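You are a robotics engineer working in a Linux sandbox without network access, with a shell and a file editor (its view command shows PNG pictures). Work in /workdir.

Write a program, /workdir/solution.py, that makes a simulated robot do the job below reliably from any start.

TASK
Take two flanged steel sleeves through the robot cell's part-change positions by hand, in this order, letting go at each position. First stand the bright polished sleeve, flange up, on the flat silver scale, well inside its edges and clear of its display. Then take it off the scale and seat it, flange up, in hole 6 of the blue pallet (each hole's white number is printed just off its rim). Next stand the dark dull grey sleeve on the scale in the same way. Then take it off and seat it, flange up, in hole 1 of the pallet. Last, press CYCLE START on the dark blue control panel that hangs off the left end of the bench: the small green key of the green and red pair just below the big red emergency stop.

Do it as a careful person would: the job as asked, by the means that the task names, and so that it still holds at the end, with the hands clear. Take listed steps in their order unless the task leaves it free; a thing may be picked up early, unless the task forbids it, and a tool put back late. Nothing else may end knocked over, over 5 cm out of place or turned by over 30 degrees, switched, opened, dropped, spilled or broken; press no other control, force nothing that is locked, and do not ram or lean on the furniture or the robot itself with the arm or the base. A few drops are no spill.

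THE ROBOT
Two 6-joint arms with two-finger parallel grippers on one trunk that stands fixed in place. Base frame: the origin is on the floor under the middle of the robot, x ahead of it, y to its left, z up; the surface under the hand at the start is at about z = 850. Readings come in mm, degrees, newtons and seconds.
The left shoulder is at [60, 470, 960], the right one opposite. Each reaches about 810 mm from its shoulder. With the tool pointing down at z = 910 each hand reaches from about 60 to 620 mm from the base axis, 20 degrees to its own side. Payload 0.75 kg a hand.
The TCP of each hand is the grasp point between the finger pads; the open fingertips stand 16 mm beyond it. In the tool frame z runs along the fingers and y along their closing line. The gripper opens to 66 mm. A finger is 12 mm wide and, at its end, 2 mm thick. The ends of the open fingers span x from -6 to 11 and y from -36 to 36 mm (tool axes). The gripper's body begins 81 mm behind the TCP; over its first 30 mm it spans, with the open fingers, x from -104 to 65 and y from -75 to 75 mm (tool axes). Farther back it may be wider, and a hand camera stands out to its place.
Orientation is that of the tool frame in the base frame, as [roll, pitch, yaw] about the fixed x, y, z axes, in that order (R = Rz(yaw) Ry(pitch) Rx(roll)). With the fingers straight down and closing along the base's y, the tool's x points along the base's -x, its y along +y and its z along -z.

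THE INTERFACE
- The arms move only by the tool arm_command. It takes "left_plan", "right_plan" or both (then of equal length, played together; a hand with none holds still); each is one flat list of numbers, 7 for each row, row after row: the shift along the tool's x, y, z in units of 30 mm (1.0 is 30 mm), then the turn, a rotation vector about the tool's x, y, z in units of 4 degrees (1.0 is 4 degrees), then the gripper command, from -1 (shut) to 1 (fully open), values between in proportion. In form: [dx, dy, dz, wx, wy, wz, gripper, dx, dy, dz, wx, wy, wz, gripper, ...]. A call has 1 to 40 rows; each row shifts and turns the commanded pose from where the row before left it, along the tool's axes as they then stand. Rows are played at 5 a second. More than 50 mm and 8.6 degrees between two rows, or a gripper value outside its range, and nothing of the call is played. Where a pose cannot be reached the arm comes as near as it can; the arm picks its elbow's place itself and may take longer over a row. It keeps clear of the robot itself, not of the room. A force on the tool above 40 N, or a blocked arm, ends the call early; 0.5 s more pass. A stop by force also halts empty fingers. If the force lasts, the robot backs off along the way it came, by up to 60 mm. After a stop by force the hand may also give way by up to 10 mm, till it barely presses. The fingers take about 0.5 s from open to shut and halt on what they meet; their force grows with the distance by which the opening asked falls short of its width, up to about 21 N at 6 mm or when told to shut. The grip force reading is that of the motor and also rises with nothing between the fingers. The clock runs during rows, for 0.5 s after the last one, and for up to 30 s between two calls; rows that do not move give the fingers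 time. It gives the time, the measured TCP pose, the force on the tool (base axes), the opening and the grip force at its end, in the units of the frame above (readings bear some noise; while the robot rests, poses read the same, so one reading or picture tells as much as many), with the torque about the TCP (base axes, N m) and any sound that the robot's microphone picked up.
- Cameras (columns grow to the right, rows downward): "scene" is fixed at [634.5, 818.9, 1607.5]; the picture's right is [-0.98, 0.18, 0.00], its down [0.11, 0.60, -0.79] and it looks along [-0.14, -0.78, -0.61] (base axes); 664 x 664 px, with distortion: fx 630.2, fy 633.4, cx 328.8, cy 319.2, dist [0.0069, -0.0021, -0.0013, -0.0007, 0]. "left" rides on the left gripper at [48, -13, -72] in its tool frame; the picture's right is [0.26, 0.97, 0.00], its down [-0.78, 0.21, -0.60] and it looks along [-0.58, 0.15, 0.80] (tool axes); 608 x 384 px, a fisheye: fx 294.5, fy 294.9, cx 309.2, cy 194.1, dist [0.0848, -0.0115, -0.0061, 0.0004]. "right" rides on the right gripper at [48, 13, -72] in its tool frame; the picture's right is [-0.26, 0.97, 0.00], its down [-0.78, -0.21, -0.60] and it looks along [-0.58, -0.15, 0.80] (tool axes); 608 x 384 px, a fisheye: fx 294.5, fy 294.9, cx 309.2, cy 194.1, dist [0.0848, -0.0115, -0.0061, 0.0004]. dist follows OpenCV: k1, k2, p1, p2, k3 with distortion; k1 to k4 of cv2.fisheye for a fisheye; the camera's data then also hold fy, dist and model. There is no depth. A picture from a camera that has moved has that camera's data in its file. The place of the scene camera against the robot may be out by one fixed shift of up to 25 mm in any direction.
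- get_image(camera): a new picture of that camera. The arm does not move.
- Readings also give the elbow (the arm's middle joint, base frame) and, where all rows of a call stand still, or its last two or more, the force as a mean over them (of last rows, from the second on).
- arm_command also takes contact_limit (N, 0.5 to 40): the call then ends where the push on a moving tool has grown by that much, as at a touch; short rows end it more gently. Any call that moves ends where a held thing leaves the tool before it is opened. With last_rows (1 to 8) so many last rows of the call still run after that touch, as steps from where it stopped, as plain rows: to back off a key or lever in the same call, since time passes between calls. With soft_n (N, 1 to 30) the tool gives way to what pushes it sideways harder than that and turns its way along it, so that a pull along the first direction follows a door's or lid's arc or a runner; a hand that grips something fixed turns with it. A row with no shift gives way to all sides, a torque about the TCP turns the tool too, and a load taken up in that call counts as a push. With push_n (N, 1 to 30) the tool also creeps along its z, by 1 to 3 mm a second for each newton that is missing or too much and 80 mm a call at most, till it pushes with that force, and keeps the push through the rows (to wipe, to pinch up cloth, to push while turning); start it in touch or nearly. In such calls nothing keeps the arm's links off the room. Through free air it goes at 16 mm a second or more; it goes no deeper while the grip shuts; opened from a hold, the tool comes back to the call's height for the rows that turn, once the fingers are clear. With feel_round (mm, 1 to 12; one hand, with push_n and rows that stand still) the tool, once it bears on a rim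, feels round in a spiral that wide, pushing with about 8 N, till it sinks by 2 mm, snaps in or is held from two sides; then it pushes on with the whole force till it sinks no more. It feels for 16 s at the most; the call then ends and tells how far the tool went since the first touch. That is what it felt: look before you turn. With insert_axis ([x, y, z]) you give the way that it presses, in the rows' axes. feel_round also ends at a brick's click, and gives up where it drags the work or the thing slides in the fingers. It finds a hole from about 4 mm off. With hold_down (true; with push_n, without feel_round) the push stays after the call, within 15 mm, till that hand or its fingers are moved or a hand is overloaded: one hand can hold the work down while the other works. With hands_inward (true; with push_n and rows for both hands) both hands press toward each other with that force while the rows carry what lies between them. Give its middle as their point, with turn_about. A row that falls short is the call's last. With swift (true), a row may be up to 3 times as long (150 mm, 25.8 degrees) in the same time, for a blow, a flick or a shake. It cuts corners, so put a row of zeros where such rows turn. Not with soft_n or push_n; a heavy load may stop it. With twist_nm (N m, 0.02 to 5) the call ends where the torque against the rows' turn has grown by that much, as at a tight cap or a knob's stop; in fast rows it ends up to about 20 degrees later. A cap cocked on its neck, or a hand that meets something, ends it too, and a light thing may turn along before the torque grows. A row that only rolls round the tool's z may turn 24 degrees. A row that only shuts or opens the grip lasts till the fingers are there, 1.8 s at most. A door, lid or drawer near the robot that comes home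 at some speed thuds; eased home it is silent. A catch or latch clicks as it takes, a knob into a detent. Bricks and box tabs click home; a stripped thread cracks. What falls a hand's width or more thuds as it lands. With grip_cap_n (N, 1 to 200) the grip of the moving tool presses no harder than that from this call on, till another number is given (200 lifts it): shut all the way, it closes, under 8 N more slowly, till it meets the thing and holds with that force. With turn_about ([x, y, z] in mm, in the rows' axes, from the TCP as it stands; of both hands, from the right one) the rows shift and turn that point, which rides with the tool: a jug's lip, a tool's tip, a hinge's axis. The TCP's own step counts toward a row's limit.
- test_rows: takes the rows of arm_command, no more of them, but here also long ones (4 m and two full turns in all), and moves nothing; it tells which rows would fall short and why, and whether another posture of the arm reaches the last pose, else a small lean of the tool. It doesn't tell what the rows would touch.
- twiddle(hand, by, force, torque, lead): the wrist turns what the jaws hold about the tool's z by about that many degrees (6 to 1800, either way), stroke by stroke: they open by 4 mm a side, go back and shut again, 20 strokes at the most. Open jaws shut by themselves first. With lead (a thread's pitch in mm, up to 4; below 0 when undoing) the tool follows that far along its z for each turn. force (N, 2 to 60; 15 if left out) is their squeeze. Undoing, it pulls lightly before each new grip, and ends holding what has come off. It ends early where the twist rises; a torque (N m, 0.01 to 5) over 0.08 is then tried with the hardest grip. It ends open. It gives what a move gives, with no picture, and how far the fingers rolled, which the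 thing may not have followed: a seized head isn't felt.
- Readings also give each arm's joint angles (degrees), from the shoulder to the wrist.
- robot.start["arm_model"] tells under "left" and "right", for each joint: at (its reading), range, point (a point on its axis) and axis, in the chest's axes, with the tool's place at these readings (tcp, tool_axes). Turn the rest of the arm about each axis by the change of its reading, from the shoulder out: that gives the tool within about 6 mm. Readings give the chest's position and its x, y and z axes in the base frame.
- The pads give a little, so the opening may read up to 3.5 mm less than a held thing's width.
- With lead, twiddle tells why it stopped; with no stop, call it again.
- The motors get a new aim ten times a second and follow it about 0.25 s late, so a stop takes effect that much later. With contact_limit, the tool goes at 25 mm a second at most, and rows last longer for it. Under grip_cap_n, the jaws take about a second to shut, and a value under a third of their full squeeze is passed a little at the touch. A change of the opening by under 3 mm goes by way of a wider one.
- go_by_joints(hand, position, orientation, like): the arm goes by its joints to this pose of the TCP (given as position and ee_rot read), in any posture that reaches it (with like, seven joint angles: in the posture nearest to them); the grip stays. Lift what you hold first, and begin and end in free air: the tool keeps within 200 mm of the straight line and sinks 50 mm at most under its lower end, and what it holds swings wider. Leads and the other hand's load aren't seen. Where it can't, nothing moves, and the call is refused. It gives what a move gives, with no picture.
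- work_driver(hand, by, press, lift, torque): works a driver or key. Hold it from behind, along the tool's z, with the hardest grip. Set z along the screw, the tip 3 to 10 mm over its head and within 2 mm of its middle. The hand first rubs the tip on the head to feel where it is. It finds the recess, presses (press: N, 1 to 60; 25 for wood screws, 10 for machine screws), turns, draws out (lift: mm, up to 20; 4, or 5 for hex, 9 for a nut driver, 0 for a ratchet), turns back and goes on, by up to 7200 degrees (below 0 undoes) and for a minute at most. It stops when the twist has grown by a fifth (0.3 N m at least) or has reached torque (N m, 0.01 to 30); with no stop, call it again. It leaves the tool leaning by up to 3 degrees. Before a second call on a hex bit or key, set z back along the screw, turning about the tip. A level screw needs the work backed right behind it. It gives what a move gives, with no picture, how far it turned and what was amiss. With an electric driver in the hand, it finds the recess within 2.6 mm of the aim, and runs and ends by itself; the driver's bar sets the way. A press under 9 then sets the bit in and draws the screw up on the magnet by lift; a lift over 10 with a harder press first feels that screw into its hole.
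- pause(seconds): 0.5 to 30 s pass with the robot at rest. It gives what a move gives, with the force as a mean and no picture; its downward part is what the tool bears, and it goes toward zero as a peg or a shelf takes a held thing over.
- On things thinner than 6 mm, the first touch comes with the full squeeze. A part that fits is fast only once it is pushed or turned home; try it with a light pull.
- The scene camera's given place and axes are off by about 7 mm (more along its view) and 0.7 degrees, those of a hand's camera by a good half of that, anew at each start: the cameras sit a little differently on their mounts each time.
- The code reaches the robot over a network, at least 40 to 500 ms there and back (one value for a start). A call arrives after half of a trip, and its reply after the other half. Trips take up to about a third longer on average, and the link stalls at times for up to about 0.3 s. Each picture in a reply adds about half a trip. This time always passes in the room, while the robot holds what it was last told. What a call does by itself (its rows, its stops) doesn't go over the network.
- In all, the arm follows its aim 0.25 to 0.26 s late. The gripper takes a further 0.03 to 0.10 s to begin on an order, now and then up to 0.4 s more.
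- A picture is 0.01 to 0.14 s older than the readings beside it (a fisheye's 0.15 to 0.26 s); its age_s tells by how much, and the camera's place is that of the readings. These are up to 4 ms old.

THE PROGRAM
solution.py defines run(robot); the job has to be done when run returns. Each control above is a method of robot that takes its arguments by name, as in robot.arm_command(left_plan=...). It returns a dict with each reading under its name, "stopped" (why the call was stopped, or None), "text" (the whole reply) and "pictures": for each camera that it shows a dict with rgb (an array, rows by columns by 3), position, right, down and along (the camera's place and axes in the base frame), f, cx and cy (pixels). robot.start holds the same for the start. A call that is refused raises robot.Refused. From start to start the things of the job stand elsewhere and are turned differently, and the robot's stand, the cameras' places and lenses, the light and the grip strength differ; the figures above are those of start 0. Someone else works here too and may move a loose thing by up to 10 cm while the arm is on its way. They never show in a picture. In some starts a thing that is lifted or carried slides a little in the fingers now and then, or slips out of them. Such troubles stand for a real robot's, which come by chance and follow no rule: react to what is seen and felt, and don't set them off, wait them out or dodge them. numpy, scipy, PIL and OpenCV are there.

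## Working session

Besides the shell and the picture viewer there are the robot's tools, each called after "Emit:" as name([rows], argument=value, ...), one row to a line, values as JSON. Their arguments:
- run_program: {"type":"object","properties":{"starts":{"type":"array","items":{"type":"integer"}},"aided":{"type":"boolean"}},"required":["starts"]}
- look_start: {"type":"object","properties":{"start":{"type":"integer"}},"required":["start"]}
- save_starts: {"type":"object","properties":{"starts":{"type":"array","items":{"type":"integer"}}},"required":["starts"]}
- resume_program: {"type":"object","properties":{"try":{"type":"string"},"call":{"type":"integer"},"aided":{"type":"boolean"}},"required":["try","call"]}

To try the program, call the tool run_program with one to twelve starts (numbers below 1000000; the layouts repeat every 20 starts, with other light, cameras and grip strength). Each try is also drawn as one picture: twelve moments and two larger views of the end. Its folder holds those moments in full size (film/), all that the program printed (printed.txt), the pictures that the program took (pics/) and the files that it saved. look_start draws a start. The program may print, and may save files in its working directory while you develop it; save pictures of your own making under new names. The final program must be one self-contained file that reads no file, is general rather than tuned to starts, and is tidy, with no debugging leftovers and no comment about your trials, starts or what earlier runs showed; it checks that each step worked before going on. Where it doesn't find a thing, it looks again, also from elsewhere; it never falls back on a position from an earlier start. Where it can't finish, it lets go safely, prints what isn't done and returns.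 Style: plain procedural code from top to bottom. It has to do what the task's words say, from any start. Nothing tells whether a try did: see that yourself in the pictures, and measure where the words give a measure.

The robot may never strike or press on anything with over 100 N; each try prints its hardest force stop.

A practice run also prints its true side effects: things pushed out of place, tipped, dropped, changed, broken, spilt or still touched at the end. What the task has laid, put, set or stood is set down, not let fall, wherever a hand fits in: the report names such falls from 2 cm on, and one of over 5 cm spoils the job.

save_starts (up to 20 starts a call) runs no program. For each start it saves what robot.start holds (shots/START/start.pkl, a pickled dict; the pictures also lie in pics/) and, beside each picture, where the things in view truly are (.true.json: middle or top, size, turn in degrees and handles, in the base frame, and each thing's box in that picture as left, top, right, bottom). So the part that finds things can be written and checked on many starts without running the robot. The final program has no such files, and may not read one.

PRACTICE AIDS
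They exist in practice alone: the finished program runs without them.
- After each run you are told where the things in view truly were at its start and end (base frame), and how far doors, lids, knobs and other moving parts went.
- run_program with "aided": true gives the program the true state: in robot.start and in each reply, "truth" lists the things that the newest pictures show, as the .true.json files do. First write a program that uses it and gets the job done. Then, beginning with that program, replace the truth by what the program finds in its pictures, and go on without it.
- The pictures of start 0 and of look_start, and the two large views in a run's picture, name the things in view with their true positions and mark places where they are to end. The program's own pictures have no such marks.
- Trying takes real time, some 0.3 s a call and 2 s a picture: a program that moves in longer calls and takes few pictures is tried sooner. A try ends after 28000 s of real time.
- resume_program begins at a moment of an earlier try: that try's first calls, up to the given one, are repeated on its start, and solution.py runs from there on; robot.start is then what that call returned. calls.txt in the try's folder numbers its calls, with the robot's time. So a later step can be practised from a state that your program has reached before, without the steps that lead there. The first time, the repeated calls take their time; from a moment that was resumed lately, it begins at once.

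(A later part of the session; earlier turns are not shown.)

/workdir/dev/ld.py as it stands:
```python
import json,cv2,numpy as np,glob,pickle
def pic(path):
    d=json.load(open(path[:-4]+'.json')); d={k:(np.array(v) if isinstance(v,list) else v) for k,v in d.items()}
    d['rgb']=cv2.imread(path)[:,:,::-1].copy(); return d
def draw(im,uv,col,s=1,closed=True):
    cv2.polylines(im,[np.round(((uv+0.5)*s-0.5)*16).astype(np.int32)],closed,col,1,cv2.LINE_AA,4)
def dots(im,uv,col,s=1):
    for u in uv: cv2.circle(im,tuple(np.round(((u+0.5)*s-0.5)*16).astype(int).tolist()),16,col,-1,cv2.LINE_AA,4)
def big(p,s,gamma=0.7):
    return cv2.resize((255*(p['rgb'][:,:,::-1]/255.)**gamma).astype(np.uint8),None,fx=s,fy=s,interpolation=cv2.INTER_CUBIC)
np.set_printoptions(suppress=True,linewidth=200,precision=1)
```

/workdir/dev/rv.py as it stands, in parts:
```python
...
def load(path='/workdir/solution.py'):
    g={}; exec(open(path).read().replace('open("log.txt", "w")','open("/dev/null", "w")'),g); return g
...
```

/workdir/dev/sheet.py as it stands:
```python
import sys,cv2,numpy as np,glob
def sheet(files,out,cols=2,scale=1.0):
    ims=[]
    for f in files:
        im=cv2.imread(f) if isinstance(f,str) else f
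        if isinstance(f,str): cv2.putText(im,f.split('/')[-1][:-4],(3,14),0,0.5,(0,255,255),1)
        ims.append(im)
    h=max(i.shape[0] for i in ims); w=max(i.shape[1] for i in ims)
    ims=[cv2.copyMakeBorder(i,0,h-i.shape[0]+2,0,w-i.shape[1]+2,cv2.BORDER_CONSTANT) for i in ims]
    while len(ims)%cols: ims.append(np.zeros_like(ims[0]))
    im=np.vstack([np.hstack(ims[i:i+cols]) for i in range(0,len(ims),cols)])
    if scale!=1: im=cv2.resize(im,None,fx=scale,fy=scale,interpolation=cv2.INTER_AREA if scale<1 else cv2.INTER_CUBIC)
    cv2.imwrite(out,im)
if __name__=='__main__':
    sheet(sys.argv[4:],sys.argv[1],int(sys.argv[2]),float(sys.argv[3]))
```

View /workdir/runs/045_start5031/film.png

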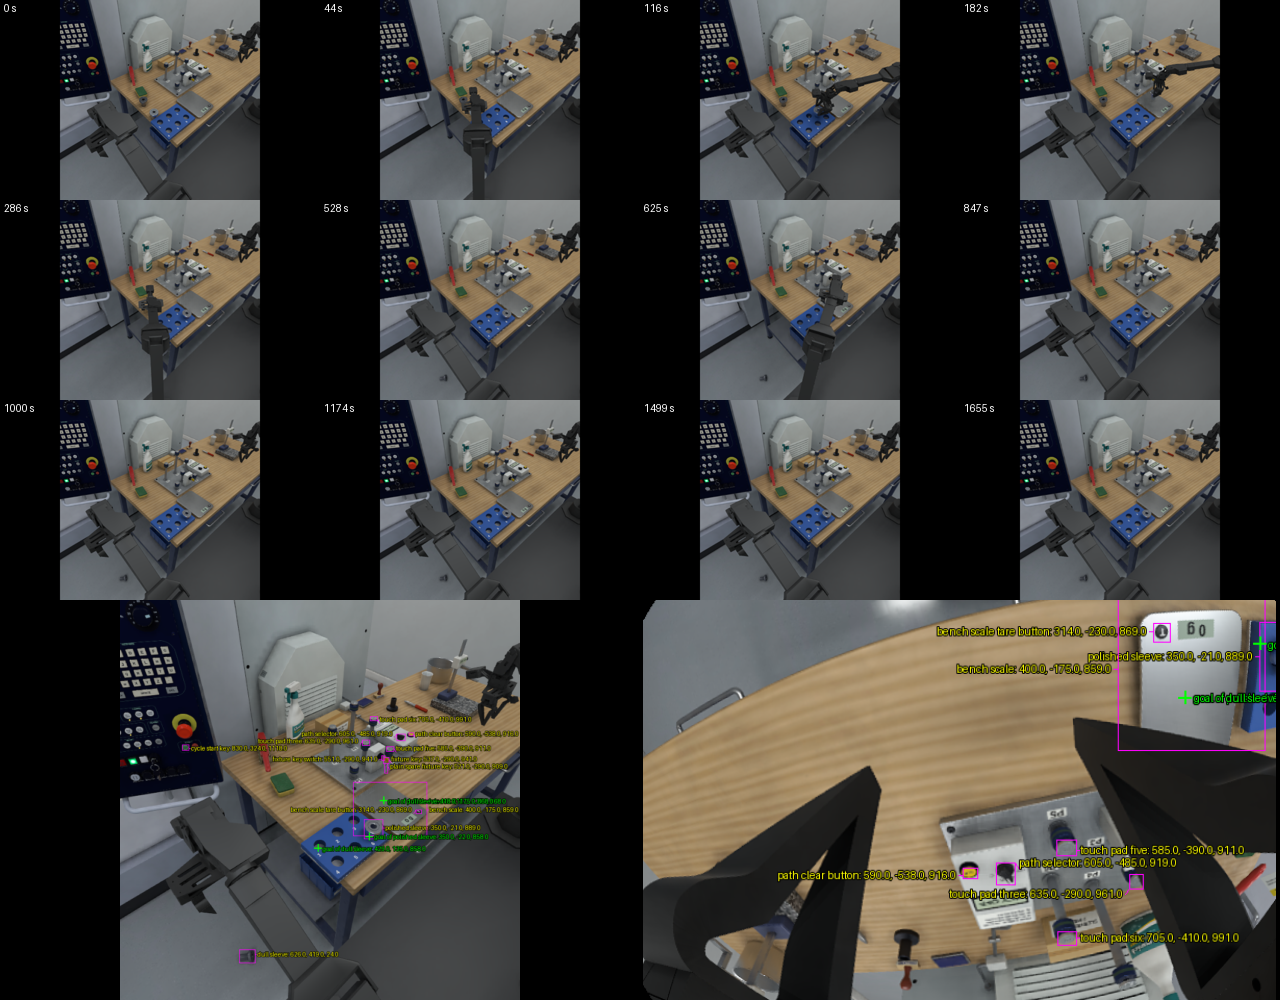

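```bash
cd /workdir && ls runs/045_start5031/pics/*.png | xargs -n1 basename | tr '\n' ' ' | cut -c1-1500; echo; head -3 runs/045_start5031/calls.txt | cut -c1-300; grep -n "scene" runs/045_start5031/calls.txt | head; for d in runs/045_start50*; do echo $d $(grep -c scene $d/calls.txt) $(ls $d/pics/*scene.png | wc -l); done
```

```text
000_left.png 000_right.png 000_scene.png 001_scene.png 005_right.png 010_right.png 018_left.png 022_left.png 024_left.png 029_left.png 052_left.png 069_left.png 078_right.png 082_right.png 104_right.png 119_right.png 121_right.png 125_right.png 141_right.png 144_right.png 148_right.png 166_right.png 173_left.png 176_left.png 179_left.png 199_left.png 202_left.png 205_left.png 228_left.png 244_left.png 251_right.png 254_right.png 259_scene.png 262_right.png 266_right.png 273_left.png 276_left.png 279_left.png 283_left.png 286_left.png 289_left.png 292_left.png 299_right.png 305_left.png 309_left.png 311_left.png 314_left.png 317_left.png 321_left.png 324_left.png 328_left.png 331_left.png 335_left.png 339_left.png 343_left.png 348_scene.png 351_right.png 355_right.png 361_left.png 365_left.png 368_left.png 371_left.png 374_left.png 377_left.png 380_left.png 387_right.png 393_left.png 396_left.png 398_left.png 402_left.png 405_left.png 408_left.png 411_left.png 415_left.png 419_left.png 422_left.png 426_left.png 430_scene.png 433_right.png 437_right.png 443_left.png 446_left.png 449_left.png 453_left.png 456_left.png 459_left.png 462_left.png 468_right.png 475_left.png 478_left.png 480_left.png 483_left.png 486_left.png 489_left.png 493_left.png 497_left.png 500_left.png 503_left.png 507_left.png 511_scene.png 514_right.png 518_right.png 524_left.png 527_left.png 530_left.png 533_left.png 536_left.png 540_left.png 543_left.png 549_right.png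 555_left.png 558_left.png 560_left.pn

1 0.2 s get_image
2 6.6 s arm_command
3 7.8 s arm_command
runs/045_start5030 0 2
runs/045_start5031 0 10
runs/045_start5032 0 2
runs/045_start5035 0 3
runs/045_start5036 0 2
runs/045_start5037 0 7
runs/045_start5038 0 2
runs/045_start5039 0 3
runs/045_start5040 0 3
runs/045_start5041 0 2
runs/045_start5042 0 3
runs/045_start5043 0 2
```

View /workdir/dev/z.png

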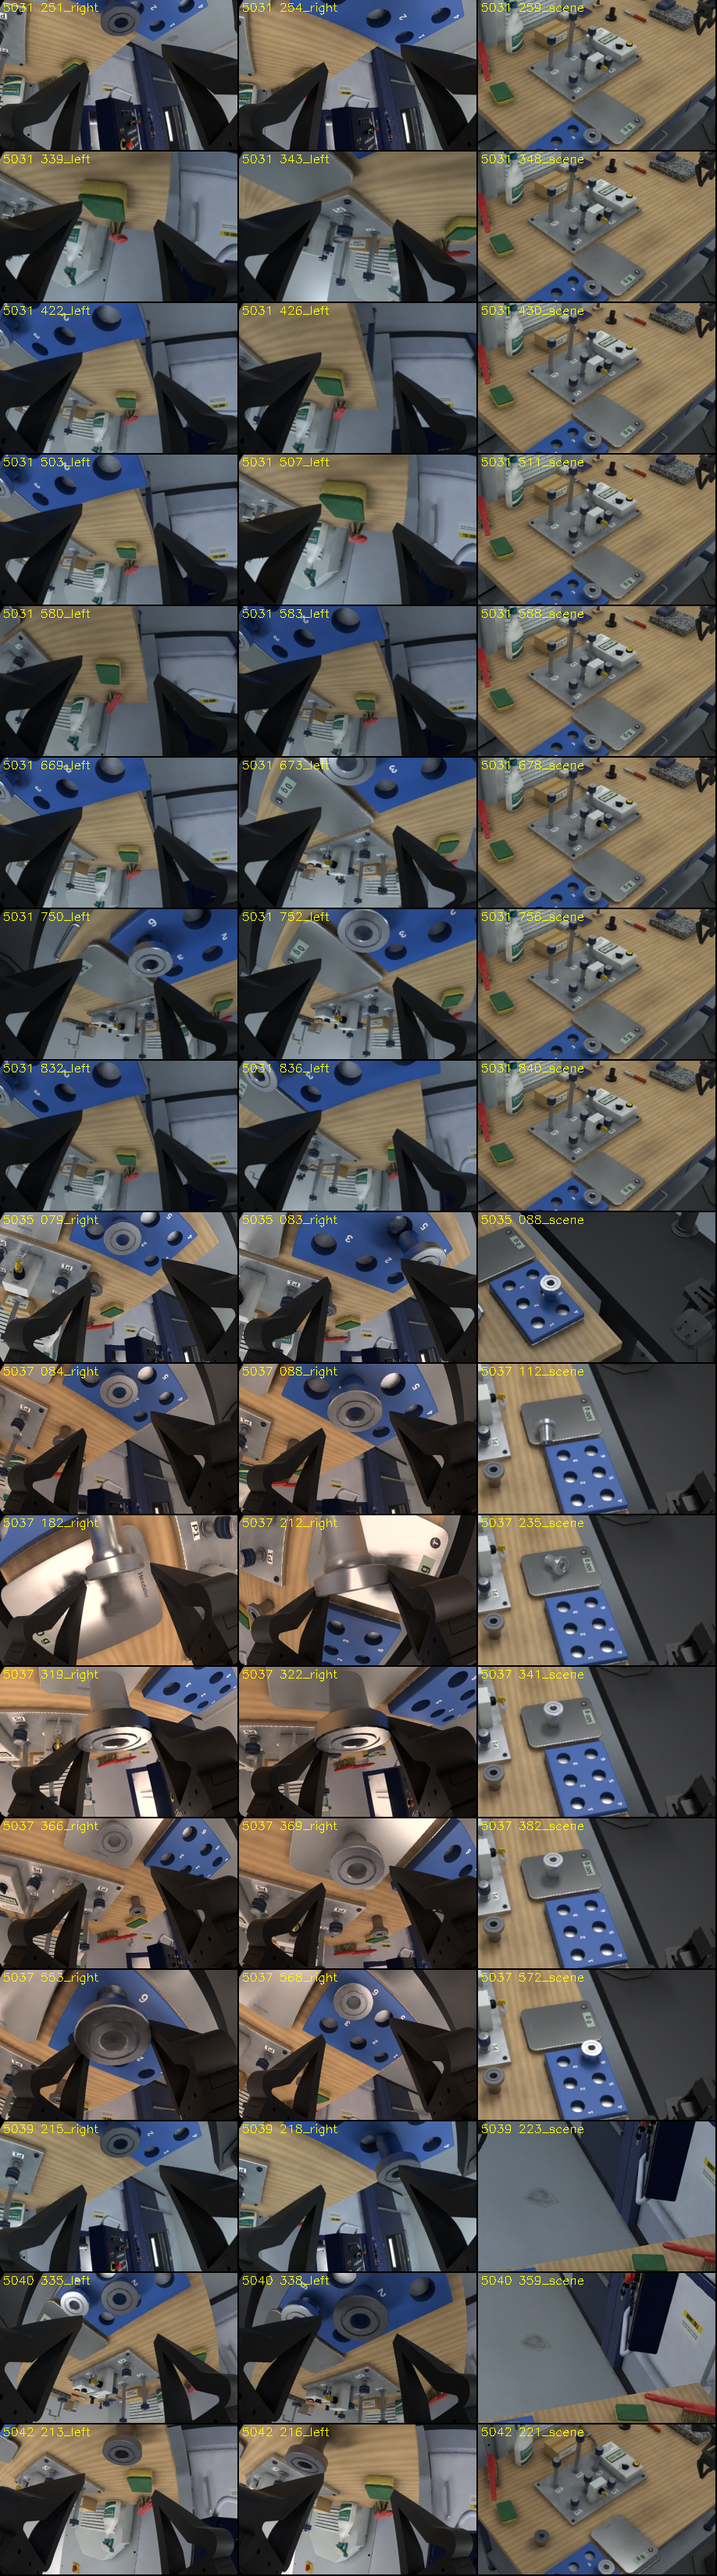

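```bash
cd /workdir && python3 - <<'E'
import sys,cv2,json; sys.path.insert(0,'dev')
from sheet import sheet
ims=[]
for d,ns in (('5031',['228_left','244_left','251_right','254_right']),('5039',['215_right','218_right']),('5035',['079_right','083_right'])):
    for n in ns:
        f=f'runs/045_start{d}/pics/{n}'
        im=cv2.imread(f+'.png'); cv2.putText(im,d+' '+n,(3,14),0,0.5,(0,255,255),1); ims.append(im)
        j=json.load(open(f+'.json')); print(d,n,{k:j[k] for k in j if k in('position','along','age_s')})
sheet(ims,'dev/z.png',2)
E
sed -n 240,260p runs/045_start5031/calls.txt
```

```text
5031 228_left {'position': [370.4, 68.6, 996.0], 'along': [0.7229, -0.5985, -0.3454], 'age_s': 0.18}
5031 244_left {'position': [355.1, 85.9, 1059.9], 'along': [0.7094, -0.5736, -0.4097], 'age_s': 0.195}
5031 251_right {'position': [347.8, -71.2, 1068.8], 'along': [0.691, 0.6429, -0.3304], 'age_s': 0.215}
5031 254_right {'position': [361.3, -55.1, 1014.1], 'along': [0.6852, 0.656, -0.3164], 'age_s': 0.231}
5039 215_right {'position': [298.9, -46.9, 1070.6], 'along': [0.6018, 0.7045, -0.3763], 'age_s': 0.21}
5039 218_right {'position': [307.5, -29.3, 1013.8], 'along': [0.5954, 0.7189, -0.3589], 'age_s': 0.191}
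5035 079_right {'position': [320.0, -82.0, 1100.6], 'along': [0.6421, 0.4976, -0.5833], 'age_s': 0.245}
5035 083_right {'position': [327.6, -75.6, 1029.2], 'along': [0.64, 0.516, -0.5693], 'age_s': 0.25}
240 400.7 s arm_command
241 401.8 s arm_command
242 402.0 s get_image
243 404.6 s arm_command
244 405.8 s arm_command
245 406.0 s get_image
246 409.2 s arm_command
247 410.3 s arm_command
248 410.5 s get_image
249 413.7 s arm_command
250 414.8 s arm_command
251 415.0 s get_image
252 417.4 s arm_command
253 422.9 s arm_command
254 424.0 s arm_command
255 427.3 s arm_command
256 428.4 s arm_command
257 428.7 s get_image
258 430.9 s arm_command
259 434.0 s arm_command
260 435.1 s arm_command
```

View /workdir/dev/z.png

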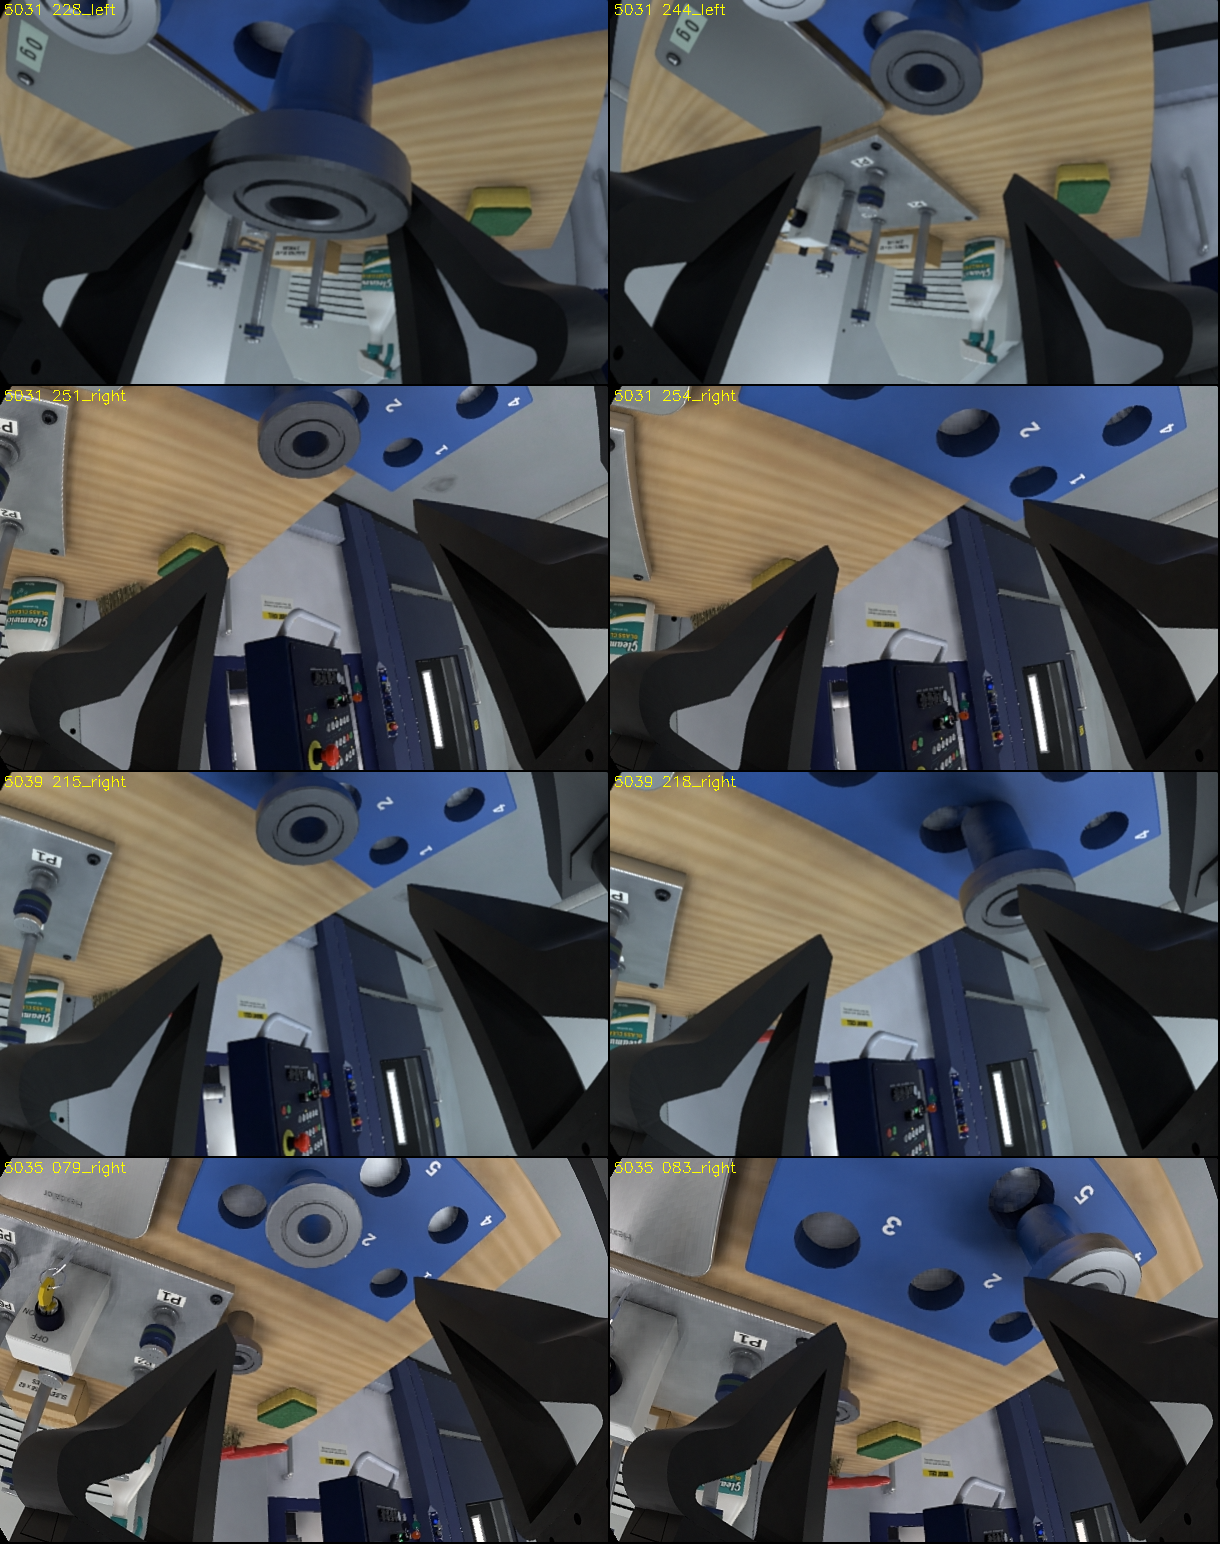

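```bash
cd /workdir && time OMP_NUM_THREADS=1 python3 dev/chk.py runs/045_start50{30,32,35,36,37,38,39,40,41,42,43}
```

```text
5030 call 111 r off +3 +2 h 62 grey 114 | call 283 r off +2 +1 h 60 grey 91
5032 call 115 r off +0 +2 h 60 grey 109 | call 279 r off +1 +2 h 60 grey 89
5035 call 153 r off -14 +2 h 60 grey 123 | call 324 r off -13 +2 h 60 grey 78
5036 call 115 r off +0 +3 h 61 grey 117 | call 216 l off -11 +29 h 61 grey 79
5037 call 366 r off +7 +4 h 62 grey 107 | call 414 r off +8 +3 h 61 grey 110 | call 708 r off +7 +3 h 60 grey 76
5038 call 120 r off -0 +0 h 61 grey 120 | call 284 r off +2 -1 h 60 grey 75
5039 call 110 r off +2 +1 h 61 grey 122 | call 292 r off +2 +1 h 60 grey 86
5040 call 118 r off +3 +2 h 61 grey 109 | call 283 r off +3 +2 h 60 grey 94
5041 call 122 r off +1 +4 h 61 grey 98 | call 287 r off -17 +4 h 61 grey 71
5042 call 118 r off +3 +2 h 62 grey 112 | call 352 r off +3 +3 h 61 grey 87
5043 call 111 r off +2 +0 h 61 grey 102 | call 275 r off +1 +2 h 60 grey 79
real	0m36.506s
user	1m7.977s
sys	0m2.622s
```

View /workdir/dev/z.png

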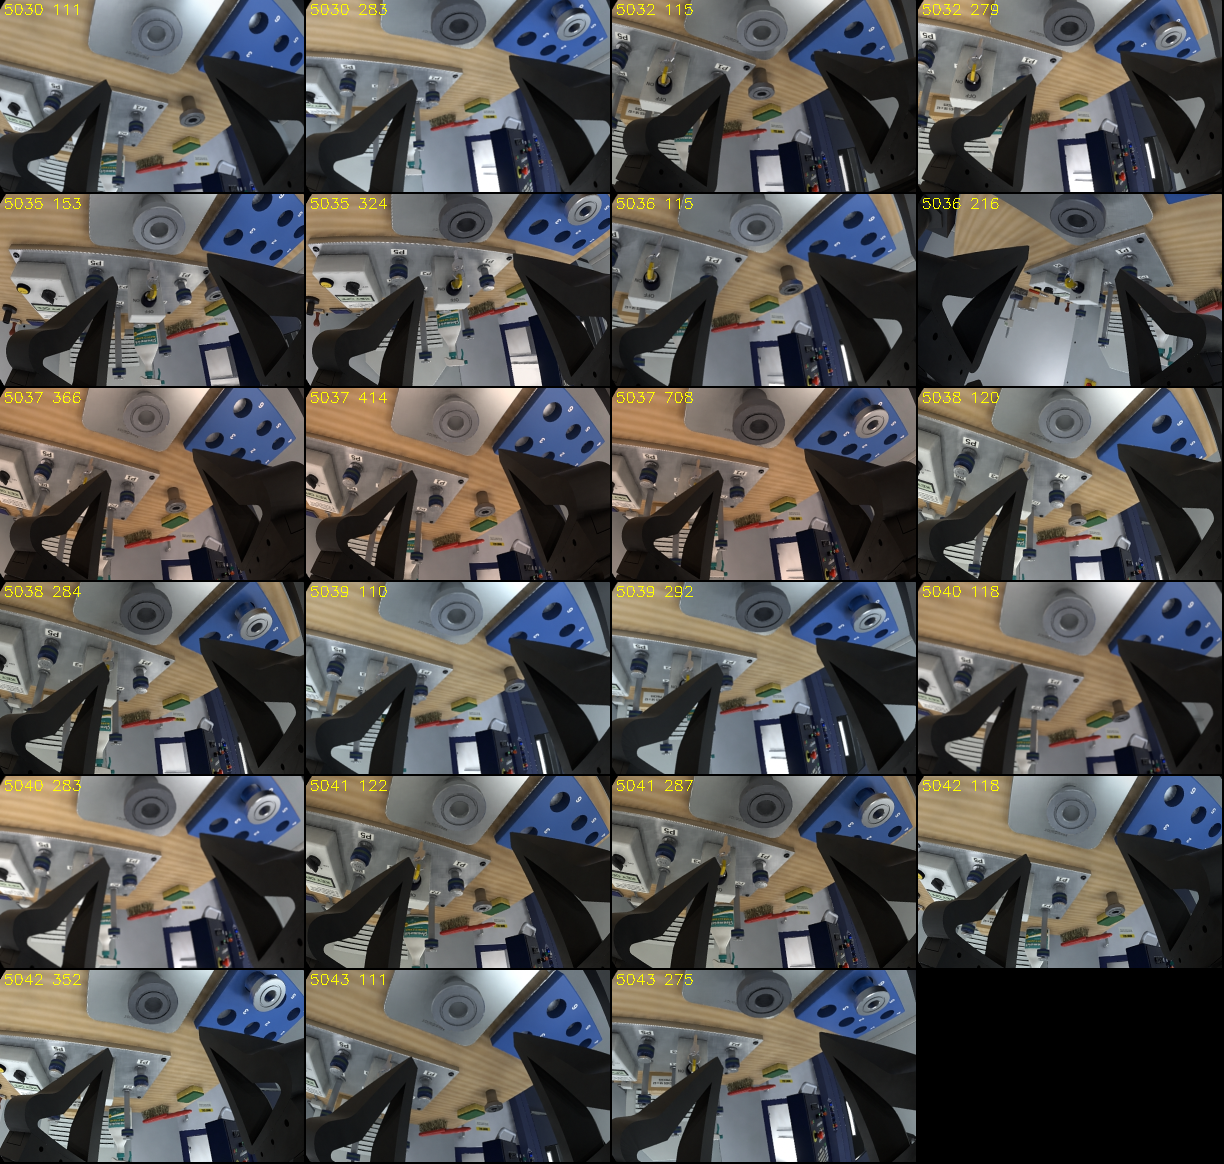

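```bash
cd /workdir
cat dev/mot.py; sed -n 1,40p dev/vis.py
```

```text
WRIST_TO_TCP = 200.0
# Distances from shoulder to wrist. On an arm that is nearly straight, the joints' friction reads as a
# large force on the tool, and the more so under load.
STRAIGHT_ARM, ARM_LIMIT, EASY_REACH, LOADED_LIMIT, LOADED_REACH = 606.0, 590.0, 575.0, 552.0, 522.0
GRASP_POINT = np.array([3.0, 0.0, 2.0])
LEVEL = np.array([1.0, 1.0, 0.0])


class Unfinished(Exception):
    pass


def tool_axes(heading, tilt):
    """The fingers lean from straight down by tilt toward heading, and close on a level line."""
    return turn([0, 0, heading]) @ turn([0, -tilt, 0]) @ np.diag([-1.0, 1.0, -1.0])


def righting(axis):
    """The smallest turn that makes axis point up."""
    normal = np.cross(axis, UP)
    return turn(np.degrees(np.arctan2(np.linalg.norm(normal), axis[2])) * unit(normal + 1e-12))


def take_readings(arm, reply):
    hand = arm["hand"]
    arm["p"] = np.array(reply[hand + "_position"], float) + arm["shift"]
    arm["R"] = arm["twist"] @ Rotation.from_euler("xyz", reply[hand + "_ee_rot"], degrees=True).as_matrix()
    arm["opening"], arm["joints"] = reply[hand + "_grip_width"], reply[hand + "_joint angles"]
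    arm["force"] = np.array(reply[hand + "_wrist_force"], float)
    arm["clicked"] = any(line.startswith("heard") and "click" in line for line in reply["text"].splitlines())


def make_arm(robot, hand):
    """twist and shift turn the motors' readings into the pose that the camera shows; aim is the commanded pose."""
    start = robot.start
    arm = dict(robot=robot, hand=hand, twist=np.eye(3), shift=np.zeros(3), grip=1.0, held=None, parked=True,
               limit=ARM_LIMIT, shoulder=np.add(start["arm_model"][hand]["point"][1], start["chest position"]))
    take_readings(arm, start)
    arm["aim_p"], arm["aim_R"] = arm["p"], arm["R"]
    arm["mount"] = calibrate_camera(hand, start["pictures"][hand])
    return arm


def wrist_of(arm, p, motor_R):
    return p - WRIST_TO_TCP * motor_R[:, 2] - arm["shoulder"]


def within_reach(arm, p, motor_R):
    """The nearest place to p, at its height, that leaves the elbow a little bent."""
    wrist = wrist_of(arm, p, motor_R)
    excess = np.hypot(*wrist[:2]) - np.sqrt(max(arm["limit"] ** 2 - wrist[2] ** 2, 1.0))
    return p - max(excess, 0.0) * unit(wrist * LEVEL)


def facing(arm, p, R):
    """R turned about the vertical so that the wrist need not bend sideways to hold it at p."""
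    outward = unit((p - arm["shoulder"]) * LEVEL)
    sideways = arm["twist"] @ np.cross(UP, outward)
    R = turn((heading_of(sideways) - heading_of(R[:, 1])) * UP) @ R
    lean, off = R[:, 2] @ outward, R[:, 2] @ sideways
    return turn(-np.degrees(off * lean / (lean ** 2 + 0.03)) * UP) @ R


def leaning(arm, p, tilt):
    return facing(arm, p, tool_axes(0, tilt))


def tilt_to_reach(arm, p, reach=EASY_REACH):
    """How far the fingers have to lean outward for the tool to get to p."""
    tilts = np.arange(0.0, 76.0)
    wrist = wrist_of(arm, p, np.zeros((3, 3)))
    outward = unit(wrist * LEVEL)
    fingers = np.outer(np.sin(np.radians(tilts)), outward) - np.outer(np.cos(np.radians(tilts)), UP)
    reached = np.linalg.norm(wrist - WRIST_TO_TCP * fingers @ arm["twist"], axis=1) < reach
    return tilts[reached.argmax()] if reached.any() else np.inf


def halted(arm, reason):
    """After a stop, the commanded pose is where the tool has got to."""
    if reason:
        dbg("STOPPED", reason[:90], arm["p"], arm["force"])  # DBG
        arm["aim_p"], arm["aim_R"] = arm["p"], arm["twist"].T @ arm["R"]
    return reason


def go_by_joints(arm, p, motor_R):
    """Commands a pose by way of the joints, which also passes where the wrist is straight. Tells what stopped it."""
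    like = [*arm["joints"][:4], 0.0, arm["joints"][5], 0.0]
    angles = Rotation.from_matrix(motor_R).as_euler("xyz", degrees=True)
    try:
        reply = arm["robot"].go_by_joints(hand=arm["hand"], position=(p - arm["shift"]).tolist(),
                                          orientation=angles.tolist(), like=like)
    except arm["robot"].Refused as reason:
        return halted(arm, f"refused: {reason}")
    take_readings(arm, reply)
    dbg_call(arm, reply, p, motor_R)  # DBG
    arm["aim_p"], arm["aim_R"] = p, motor_R
    return halted(arm, reply["stopped"])


def rows_to(arm, goal_p, goal_R, speed):
    """Rows that ease the commanded pose to a goal, at most speed mm a row, and the place where they end."""
    rows, p, R = [], arm["aim_p"], arm["aim_R"]
    way, swing = goal_p - p, turn_of(R.T @ goal_R)
    count = int(np.ceil(1.3 * max(np.linalg.norm(way) / speed, np.linalg.norm(swing) / min(5, speed / 3), 0.1)))
    for t in np.linspace(0, 1, count + 1)[1:]:
        t -= 0.6 * np.sin(2 * np.pi * t) / (2 * np.pi)
        next_R = arm["aim_R"] @ turn(t * swing)
        next_p = within_reach(arm, arm["aim_p"] + t * way, next_R)
        rows.append([*(R.T @ (next_p - p) / 30), *(turn_of(R.T @ next_R) / 4), arm["grip"]])
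        p, R = next_p, next_R
    return rows, p


def steer(arm, poses, speed, still=1):
    """Leads the commanded pose through the poses. Tells what stopped it, if anything."""
    for goal_p, goal_R in poses:
        rows, end = rows_to(arm, goal_p, goal_R, speed)
        rows += [[0, 0, 0, 0, 0, 0, arm["grip"]]] * still
        for first in range(0, len(rows), 40):
            plan = [float(value) for row in rows[first:first + 40] for value in row]
            reply = arm["robot"].arm_command(**{arm["hand"] + "_plan": plan})
            take_readings(arm, reply)
            dbg_call(arm, reply, end, goal_R)  # DBG
            fell_short = "out of reach" in reply["text"]
            if fell_short: dbg("SHORT", reply["stopped"], [l for l in reply["text"].splitlines() if "out of reach" in l], arm["joints"])  # DBG
            stopped = halted(arm, reply["stopped"]) or fell_short and go_by_joints(arm, end, goal_R)
            if stopped:
                return stopped
            if fell_short:
                break
        arm["aim_p"], arm["aim_R"] = end, goal_R
    return None


def travel(arm, poses, speed=25.0):
    """A move through free air; the aim lies above the poses by as much as the arm sags."""
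    arm["parked"] = False
    return steer(arm, [(p + 9 * UP, arm["twist"].T @ R) for p, R in poses], speed)


def turned_aim(arm, swing):
    return arm["twist"].T @ turn(swing) @ arm["twist"] @ arm["aim_R"]


def nudge(arm, shift, swing=(0, 0, 0), speed=6.0):
    return steer(arm, [(arm["aim_p"] + shift, turned_aim(arm, swing))], speed)


def turn_to(arm, R):
    return turn_of(R @ arm["R"].T)


def settle(arm, p, R, level=0.8, height=1.5, angle=0.8, tries=8):
    """Corrects the aim till the readings are at the pose, coming from above, since a shoulder that has to rise again
    sticks. Tells whether they got there."""
    for attempt in range(tries + 1):
        shift, swing = p - arm["p"], turn_to(arm, R)
        if np.hypot(*shift[:2]) < level and abs(shift[2]) < height and np.linalg.norm(swing) < angle:
            dbg("   settled", attempt, shift, "lag", arm["p"] - arm["aim_p"])  # DBG
            return True
        if attempt == tries or nudge(arm, shift + min(8.0, 0.2 * np.linalg.norm(shift)) * UP, swing):
            dbg("   NOT settled", shift, swing, "lag", arm["p"] - arm["aim_p"])  # DBG
            return False


def go_over(arm, p, R):
    """Takes the empty hand to a pose, crossing the bench high enough to pass over what stands on it."""
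    height = max(p[2], BENCH_Z + 150)
    rise = [(arm["p"] * LEVEL + height * UP, arm["R"])] if arm["p"][2] < height - 20 else []
    if np.linalg.norm((p - arm["p"]) * LEVEL) < 60:
        return travel(arm, [(p, R)])
    return travel(arm, rise + [(p * LEVEL + height * UP, R), (p, R)])


def swing_to(arm, p, R):
    """Takes the empty hand through free air to a pose for which the wrist has to bend the other way."""
    arm["parked"] = False
    return go_by_joints(arm, p + 9 * UP, arm["twist"].T @ R)


def park(arm):
    if not arm["parked"]:
        for move in (go_over, go_over, swing_to) if arm["R"][2, 2] < -0.3 else (swing_to, swing_to):
            if not move(arm, arm["shoulder"] + [240, 0, 190], tool_axes(0, 0)):
                break
        arm["parked"] = True


def set_grip(arm, value):
    arm["grip"] = value
    return steer(arm, [(arm["aim_p"], arm["aim_R"])], 6.0, still=2)


def look(arm):
    hand = arm["hand"]
    picture = arm["robot"].get_image(camera=hand)["pictures"][hand]
    dbg_look(arm)  # DBG
    return hand_view(hand, picture, arm["mount"], arm["opening"], arm["twist"], arm["shift"])


def hover(arm, p, distance, tilt=10.0):
    """Takes the hand to where its camera sees p between the fingers, about distance mm beyond them."""
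    for tilt in np.arange(tilt, 60, 5):
        R = leaning(arm, p, tilt)
        place = p - R @ [-0.15 * distance, 0, distance]
        if tilt_to_reach(arm, place) <= tilt:
            break
    go_over(arm, place, R)


def look_at(arm, p, distance, tilt=10.0):
    hover(arm, p, distance, tilt)
    return look(arm)


def correct_twist(arm, view, correction, fits):
    """Turns the arm's idea of its tool, and with it the view and what was found in it."""
    arm["twist"], arm["R"] = correction @ arm["twist"], correction @ arm["R"]
    view["tool_R"] = correction @ view["tool_R"]
    for pose in [view] + fits:
        pose["p"], pose["R"] = view["tool_p"] + correction @ (pose["p"] - view["tool_p"]), correction @ pose["R"]


def correct_shift(arm, view, shift):
    for pose, keys in ((arm, ("shift", "p", "aim_p", "shoulder")), (view, ("p", "tool_p"))):
        for key in keys:
            pose[key] = pose[key] + shift
"""Takes two flanged sleeves over the scale into their holes in the pallet, then presses CYCLE START.

The file runs from geometry and edge fitting, through finding each thing and moving an arm, to the steps of the job.
Lengths are in mm and angles in degrees. A pose is a place p and axes R; a sleeve's place is the middle of its top.
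"""
import cv2
import numpy as np
from scipy.ndimage import map_coordinates
from scipy.spatial.transform import Rotation

UP = np.array([0.0, 0.0, 1.0])
BENCH_Z = 850.0
SIDE = {"left": 1.0, "right": -1.0}

PALLET_HALF = np.array([83.5, 119.0])
PALLET_TOP = 30.0
HOLE_RADIUS = 19.2
HOLES = {n + 1: np.array([40.0 - 80.0 * (n // 3), 78.0 - 78.0 * (n % 3), 0.0]) for n in range(6)}


def unit(v):
    return v / np.linalg.norm(v, axis=-1, keepdims=True)


def turn(degrees):
    return Rotation.from_rotvec(np.asarray(degrees, float), degrees=True).as_matrix()


def turn_of(R):
    return Rotation.from_matrix(R).as_rotvec(degrees=True)


def heading_of(v):
    return np.degrees(np.arctan2(v[1], v[0]))


def ring(radius, count, z=0.0):
    """Points and counter-clockwise tangents of a level circle."""
    a = np.linspace(0, 2 * np.pi, count, endpoint=False)
    return (np.c_[radius * np.cos(a), radius * np.sin(a), np.full(count, z)],
```

```bash
cd /workdir && cat dev/vis3.py; cat dev/exp14.py dev/exp11.py dev/t35.py dev/rv.py dev/dbg.py
```

```text
# A whole sleeve as its radius at depths below the flange's top, and its circular edges as radius and depth.
PROFILE = ((0.0, 12.0, 12.1, 17.0, 22.0, SLEEVE_HEIGHT),
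           (FLANGE_RADIUS, FLANGE_RADIUS, 20.0, 20.0, BODY_RADIUS, BODY_RADIUS))
SLEEVE_EDGES = ((28.8, 0.3), (28.8, 11.8), (20.0, 12.1), (17.3, 61.7), (19.9, 0.0), (10.9, 0.0), (10.9, 62.0))


def sleeve_model(view, p, R, spacing=2.0):
    """The edges and the outline of a sleeve in any pose that show from this view."""
    toward = (view["p"] - p) @ R
    parts = [ring(radius, int(6.3 * radius / spacing), -depth) for radius, depth in SLEEVE_EDGES]
    for radius, first, last in ((FLANGE_RADIUS, 1.0, 11.0), (BODY_RADIUS, 23.0, 60.0)):
        for side in (1, -1):
            angle = np.arctan2(toward[1], toward[0]) + side * np.arccos(min(radius / np.hypot(*toward[:2]), 1.0))
            rim = radius * np.array([np.cos(angle), np.sin(angle), 0])
            parts.append(segment(rim - first * UP, rim - last * UP, int(1.5 * (last - first) / spacing)))
    points, tangents = joined(parts)
    rays = points[:, None] + unit(toward - points)[:, None] * np.geomspace(2, 70, 14)[:, None]
    hidden = (np.hypot(rays[..., 0], rays[..., 1]) < np.interp(-rays[..., 2], *PROFILE, left=0, right=0) - 0.3).any(1)
    return points[~hidden], tangents[~hidden], np.zeros((~hidden).sum())


def fit_sleeve(view, p, R, slack=(6, 6, 4, 5, 5, 8)):
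    """Pose of the top face of a sleeve that may lean or lie, starting from one that is a little off."""
    pixels_per_mm = view["f"] / np.linalg.norm(p - view["p"])
    for distances in ((4, 3, 2), (1.5, 1, 1)):
        reaches = [max(2, mm * pixels_per_mm) for mm in distances]
        fit = fit_edges(view, view["rgb"], sleeve_model(view, p, R), p, R, slack, reaches, 5)
        p, R = fit["p"], fit["R"]
    return fit


def grain_maps(view, blur):
    """Which way the picture's edges run, as cosine and sine of the doubled angle, and where the view is free."""
    image = np.log(view["rgb"] + 20)
    gx, gy = (cv2.Sobel(image, cv2.CV_32F, *order, scale=0.125) for order in ((1, 0), (0, 1)))
    weight = view["free"] / ((gx * gx + gy * gy).mean(2) + 0.015 ** 2)
    maps = np.stack([(gx * gx - gy * gy).mean(2) * weight, (2 * gx * gy).mean(2) * weight, view["free"]], -1)
    return np.pad(cv2.GaussianBlur(maps, (0, 0), blur), ((1, 1), (1, 1), (0, 0)))


def likeness(view, maps, tops, R, spacing):
    """For a sleeve at each of the tops, how well the picture follows its sides, its rims and its streaks of light.

    The more it is seen end on, the more its rims stand in for the other two."""
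    p = tops.mean(0)
    points, tangents, _ = sleeve_model(view, p, R, spacing)
    sides = np.abs(tangents[:, 2]) > 0.5
    rims = [turn((heading_of((view["p"] - p) @ R) + angle) * UP) @ [BODY_RADIUS, 0, 0] for angle in (-45, -15, 15, 45)]
    streaks = joined([segment(rim - 28 * UP, rim - 58 * UP, 5) for rim in rims])
    scores = []
    for model in ((points[sides], tangents[sides]), (points[~sides], tangents[~sides]), streaks):
        x, y = outline(view, model, p, R)[1].T
        column, row = np.moveaxis(project(view, model[0] @ R.T + tops[:, None]).round().astype(int) + 1, -1, 0)
        even, odd, free = np.moveaxis(maps[row.clip(0, len(maps) - 1), column.clip(0, maps.shape[1] - 1)], -1, 0)
        scores.append((even * (x * x - y * y) + odd * 2 * x * y).sum(1) / np.maximum(free.sum(1), 0.7 * len(x) + 1))
    end_on = np.interp(abs(unit(view["p"] - p) @ R[:, 2]), (0.45, 0.85), (0, 1))
    return (1 - end_on) * np.array(scores) + end_on * scores[1]


def find_sleeve(view, guesses):
    """What is most like a sleeve near the guesses (groups of tops, each with axes), or None if none is in view."""
    guesses = [(tops, R) for tops, R in guesses if sample(view["free"], project(view, tops)).mean() > 0.3]
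    if not guesses:
        return None
    distance = np.median([np.linalg.norm(tops[0] - view["p"]) for tops, _ in guesses])
    coarse, fine = grain_maps(view, 1.2 * view["f"] / distance), grain_maps(view, 0.5)
    candidates = []
    for tops, R in guesses:
        parts = likeness(view, coarse, tops, R, 5.0)
        score = parts.min(0) + parts[1] + 0.3 * parts[0]
        candidates.append((score.max(), tops[score.argmax()], R))
    fits = [fit_sleeve(view, p, R) for _, p, R in sorted(candidates, key=lambda candidate: -candidate[0])[:25]]
    for fit in fits:
        fit["match"] = fit["share"] + likeness(view, fine, fit["p"][None], fit["R"], 2.0).min()
    dbg("   sleeve", fs(max(fits, key=lambda fit: fit["match"] * min(fit["seen"], 150))))  # DBG
    return max(fits, key=lambda fit: fit["match"] * min(fit["seen"], 150))


plain_run, plain_carry, plain_survey = run, carry, survey
DROPS = dict(left=3)


def truth(cell, s):
    t = [(t["name"][0], t["centre"], t["tilt"]) for t in cell["robot"].get_image(camera="scene")["truth"] if "sleeve" in t["name"]]
    dbg("EVENT truth", s, t)


def survey(cell):
    if cell["sleeves"]: truth(cell, "before survey")
    plain_survey(cell)


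def press_cycle_start(cell):
    pass


def carry(cell, arm, name, spot):
    rng = DROPS["rng"]
    way = np.linspace(arm["p"], spot, 60)
    edge = np.abs((np.abs((way - cell["pallet"]["p"]) @ cell["pallet"]["R"])[:, :2] - PALLET_HALF).max(1) - 12) < 16
    if DROPS["left"] and edge.any() and rng.uniform() < (0.4 if name == "polished" else 0.8):
        DROPS["left"] -= 1
        if plain_carry(cell, arm, name, way[rng.choice(np.flatnonzero(edge))]):
            nudge(arm, 0 * UP, rng.normal(0, 7, 3) * LEVEL, 14.0)
        dbg("EVENT drop", name, arm["hand"], arm["p"] - cell["pallet"]["p"])
        set_grip(arm, 1.0)
        return False
    return plain_carry(cell, arm, name, spot)


def run(robot):
    at = np.array(robot.start["pictures"]["scene"]["position"], float)
    DROPS["rng"] = np.random.default_rng(int(abs(at[0]) * 10))
    DROPS["left"] = 0 if np.linalg.norm(at - [855.4, 693.4, 1644.4]) < 0.5 else 3
    plain_run(robot)


def resumed(robot, first, sleeves):
    import pickle
    from PIL import Image
    start = dict(robot.start)
    saved = pickle.load(open("/workdir/shots/14/start.pkl", "rb"))
    start["arm_model"] = saved["arm_model"]; start["chest position"] = saved["chest position"]
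    for hand in SIDE:
        start.update(robot.go_by_joints(hand=hand, position=[300, 470 * SIDE[hand], 1160], orientation=[180, 0, 180], like=[0, -19, 0, 91, 0, 109, 0]))
    start["pictures"] = {hand: robot.get_image(camera=hand)["pictures"][hand] for hand in SIDE}
    robot.start.clear(); robot.start.update(start)
    cell = dict(robot=robot, arms={hand: make_arm(robot, hand) for hand in SIDE}, scene_shift=np.zeros(3), sleeves={k: np.array(v, float) for k, v in sleeves.items()}, mishaps=[], set_at={})
    cell["first_picture"] = cv2.GaussianBlur(np.asarray(Image.open(first).convert("RGB"), np.float32), (0, 0), 0.6)
    return cell


def run(robot):
    cell = resumed(robot, "/workdir/runs/030_start5014/pics/001_scene.png", dict(polished=[380, 110, 980], dull=[561, 39, 912]))
    cell["mishaps"] = [("right", "fallen")] * 9
    try:
        survey(cell)
    except Unfinished as e:
        print(e)
    clear_hands(cell)
import os; os.environ['OMP_NUM_THREADS']='1'
import sys; sys.path.insert(0,'/workdir/dev')
from rv import *
import numpy as np,time
g=load('/workdir/dev/work.py'); globals().update({k:g[k] for k in ('turn','find_sleeve','fallen_poses','UP','project','sleeve_model','fs','hide_sleeve','heading_of','likeness','grain_maps')})
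cell=dict(pallet=dict(p=np.array([340.1,78.7,878.9]),R=np.eye(3)),scale=dict(p=np.array([349.6,-149.2,869.7]),R=np.eye(3)))
ims=[]
for n in map(int,sys.argv[1:]):
    v=view(g,'runs/043_start313',n); hide_sleeve(v,np.array([299.6,.8,918.2]),np.eye(3))
    t=time.time(); pl=v['tool_p']+v['tool_R']@[-22,0,150]; P=fallen_poses(cell,np.array([400.,-30,889]) if n in (34,37,38,39) else pl*[1,1,0]+[0,0,889]); t1=time.time()-t
    f=find_sleeve(v,P)
    im=cv2.imread(v['file'])
    if f:
        print(n,len(P),sum(len(p[0]) for p in P),fs(f),'head %.0f tilt %.0f'%(heading_of(f['R'][:,2]),np.degrees(np.arccos(f['R'][2,2]))),'mid',f['p']-31*f['R'][:,2],'%.1f %.1fs'%(t1,time.time()-t),100*likeness(v,grain_maps(v,0.5),f['p'][None],f['R'],2.0).T)
        for x,y in project(v,sleeve_model(v,f['p'],f['R'],3.0)[0]@f['R'].T+f['p']): cv2.circle(im,(int(round(x)),int(round(y))),1,(0,0,255),-1)
    ims.append(im)
sheet(ims,'/workdir/dev/z.png',3,0.62)
import sys,glob,pickle; sys.path.insert(0,'/workdir/dev')
from ld import *; from sheet import sheet
def load(path='/workdir/solution.py'):
    g={}; exec(open(path).read().replace('open("log.txt", "w")','open("/dev/null", "w")'),g); return g
def looks(d):
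    L=pickle.load(open(d+'/looks.pkl','rb')); F=[f for f in sorted(glob.glob(d+'/pics/*.png'),key=lambda f:int(f.split('/')[-1].split('_')[0])) if 'scene' not in f and '/000_' not in f]
    assert len(L)==len(F),(len(L),len(F)); return list(zip(L,F))
def view(g,d,n):
    l,f=looks(d)[n]; v=g['hand_view'](l['hand'],pic(f),l['mount'],l['opening'],l['twist'],l['shift']); v['file']=f; v['held']=l['held']; return v
if __name__=='__main__':
    sheet([looks(a.split(':')[0])[int(a.split(':')[1])][1] for a in sys.argv[1:]],'/workdir/dev/z.png',2,0.8)


np.set_printoptions(suppress=True, precision=1, linewidth=200)  # DBG
LOG = []  # DBG
def dbg(*a):  # DBG
    LOG.append(" ".join("%.2f" % x if isinstance(x, (float, np.floating)) else str(x) for x in a))  # DBG
    open("log.txt", "w").write("\n".join(LOG) + "\n")  # DBG
LOOKS = []  # DBG
def dbg_look(arm):  # DBG
    import pickle  # DBG
    LOOKS.append({k: arm[k] for k in ("hand", "mount", "opening", "twist", "shift", "held")})  # DBG
    pickle.dump(LOOKS, open("looks.pkl", "wb"))  # DBG
    dbg("  [look %d %s]" % (len(LOOKS) - 1, arm["hand"]))  # DBG
def fs(f):  # DBG
    return "None" if f is None else "%s %s sh %.2f n %d" % (f["p"], turn_of(f["R"]), f["share"], f["seen"]) + "".join(" %s %.3f" % (k, f[k]) for k in ("rings", "match", "display", "shine") if k in f)  # DBG
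CALLS = []  # DBG
def dbg_call(arm, reply, p, R):  # DBG
    import pickle  # DBG
    arm["text"] = reply["text"]  # DBG
    h = arm["hand"]  # DBG
    CALLS.append(dict(hand=h, q=reply[h + "_joint angles"], F=arm["force"], held=arm["held"] is not None, p=arm["p"] - arm["shift"], aim=p - arm["shift"], aim_R=R, t=reply["time"], stopped=reply["stopped"], line=len(LOG)))  # DBG
    pickle.dump(CALLS, open("calls.pkl", "wb"))  # DBG
    for l in reply["text"].splitlines():  # DBG
        if any(w in l.lower() for w in ("sound", "heard", "click", "thud")): dbg("SOUND", l[:200])  # DBG
def dbg_truth(arm):  # DBG
    if "truth" in arm["robot"].start:  # DBG
        t = [(t["name"][0], t["centre"], t["tilt"]) for t in arm["robot"].get_image(camera="scene")["truth"] if "sleeve" in t["name"]]  # DBG
        dbg("EVENT  true", t, "tool tilt", np.degrees(np.arccos(-arm["R"][2, 2])), "open", arm["opening"])  # DBG
```

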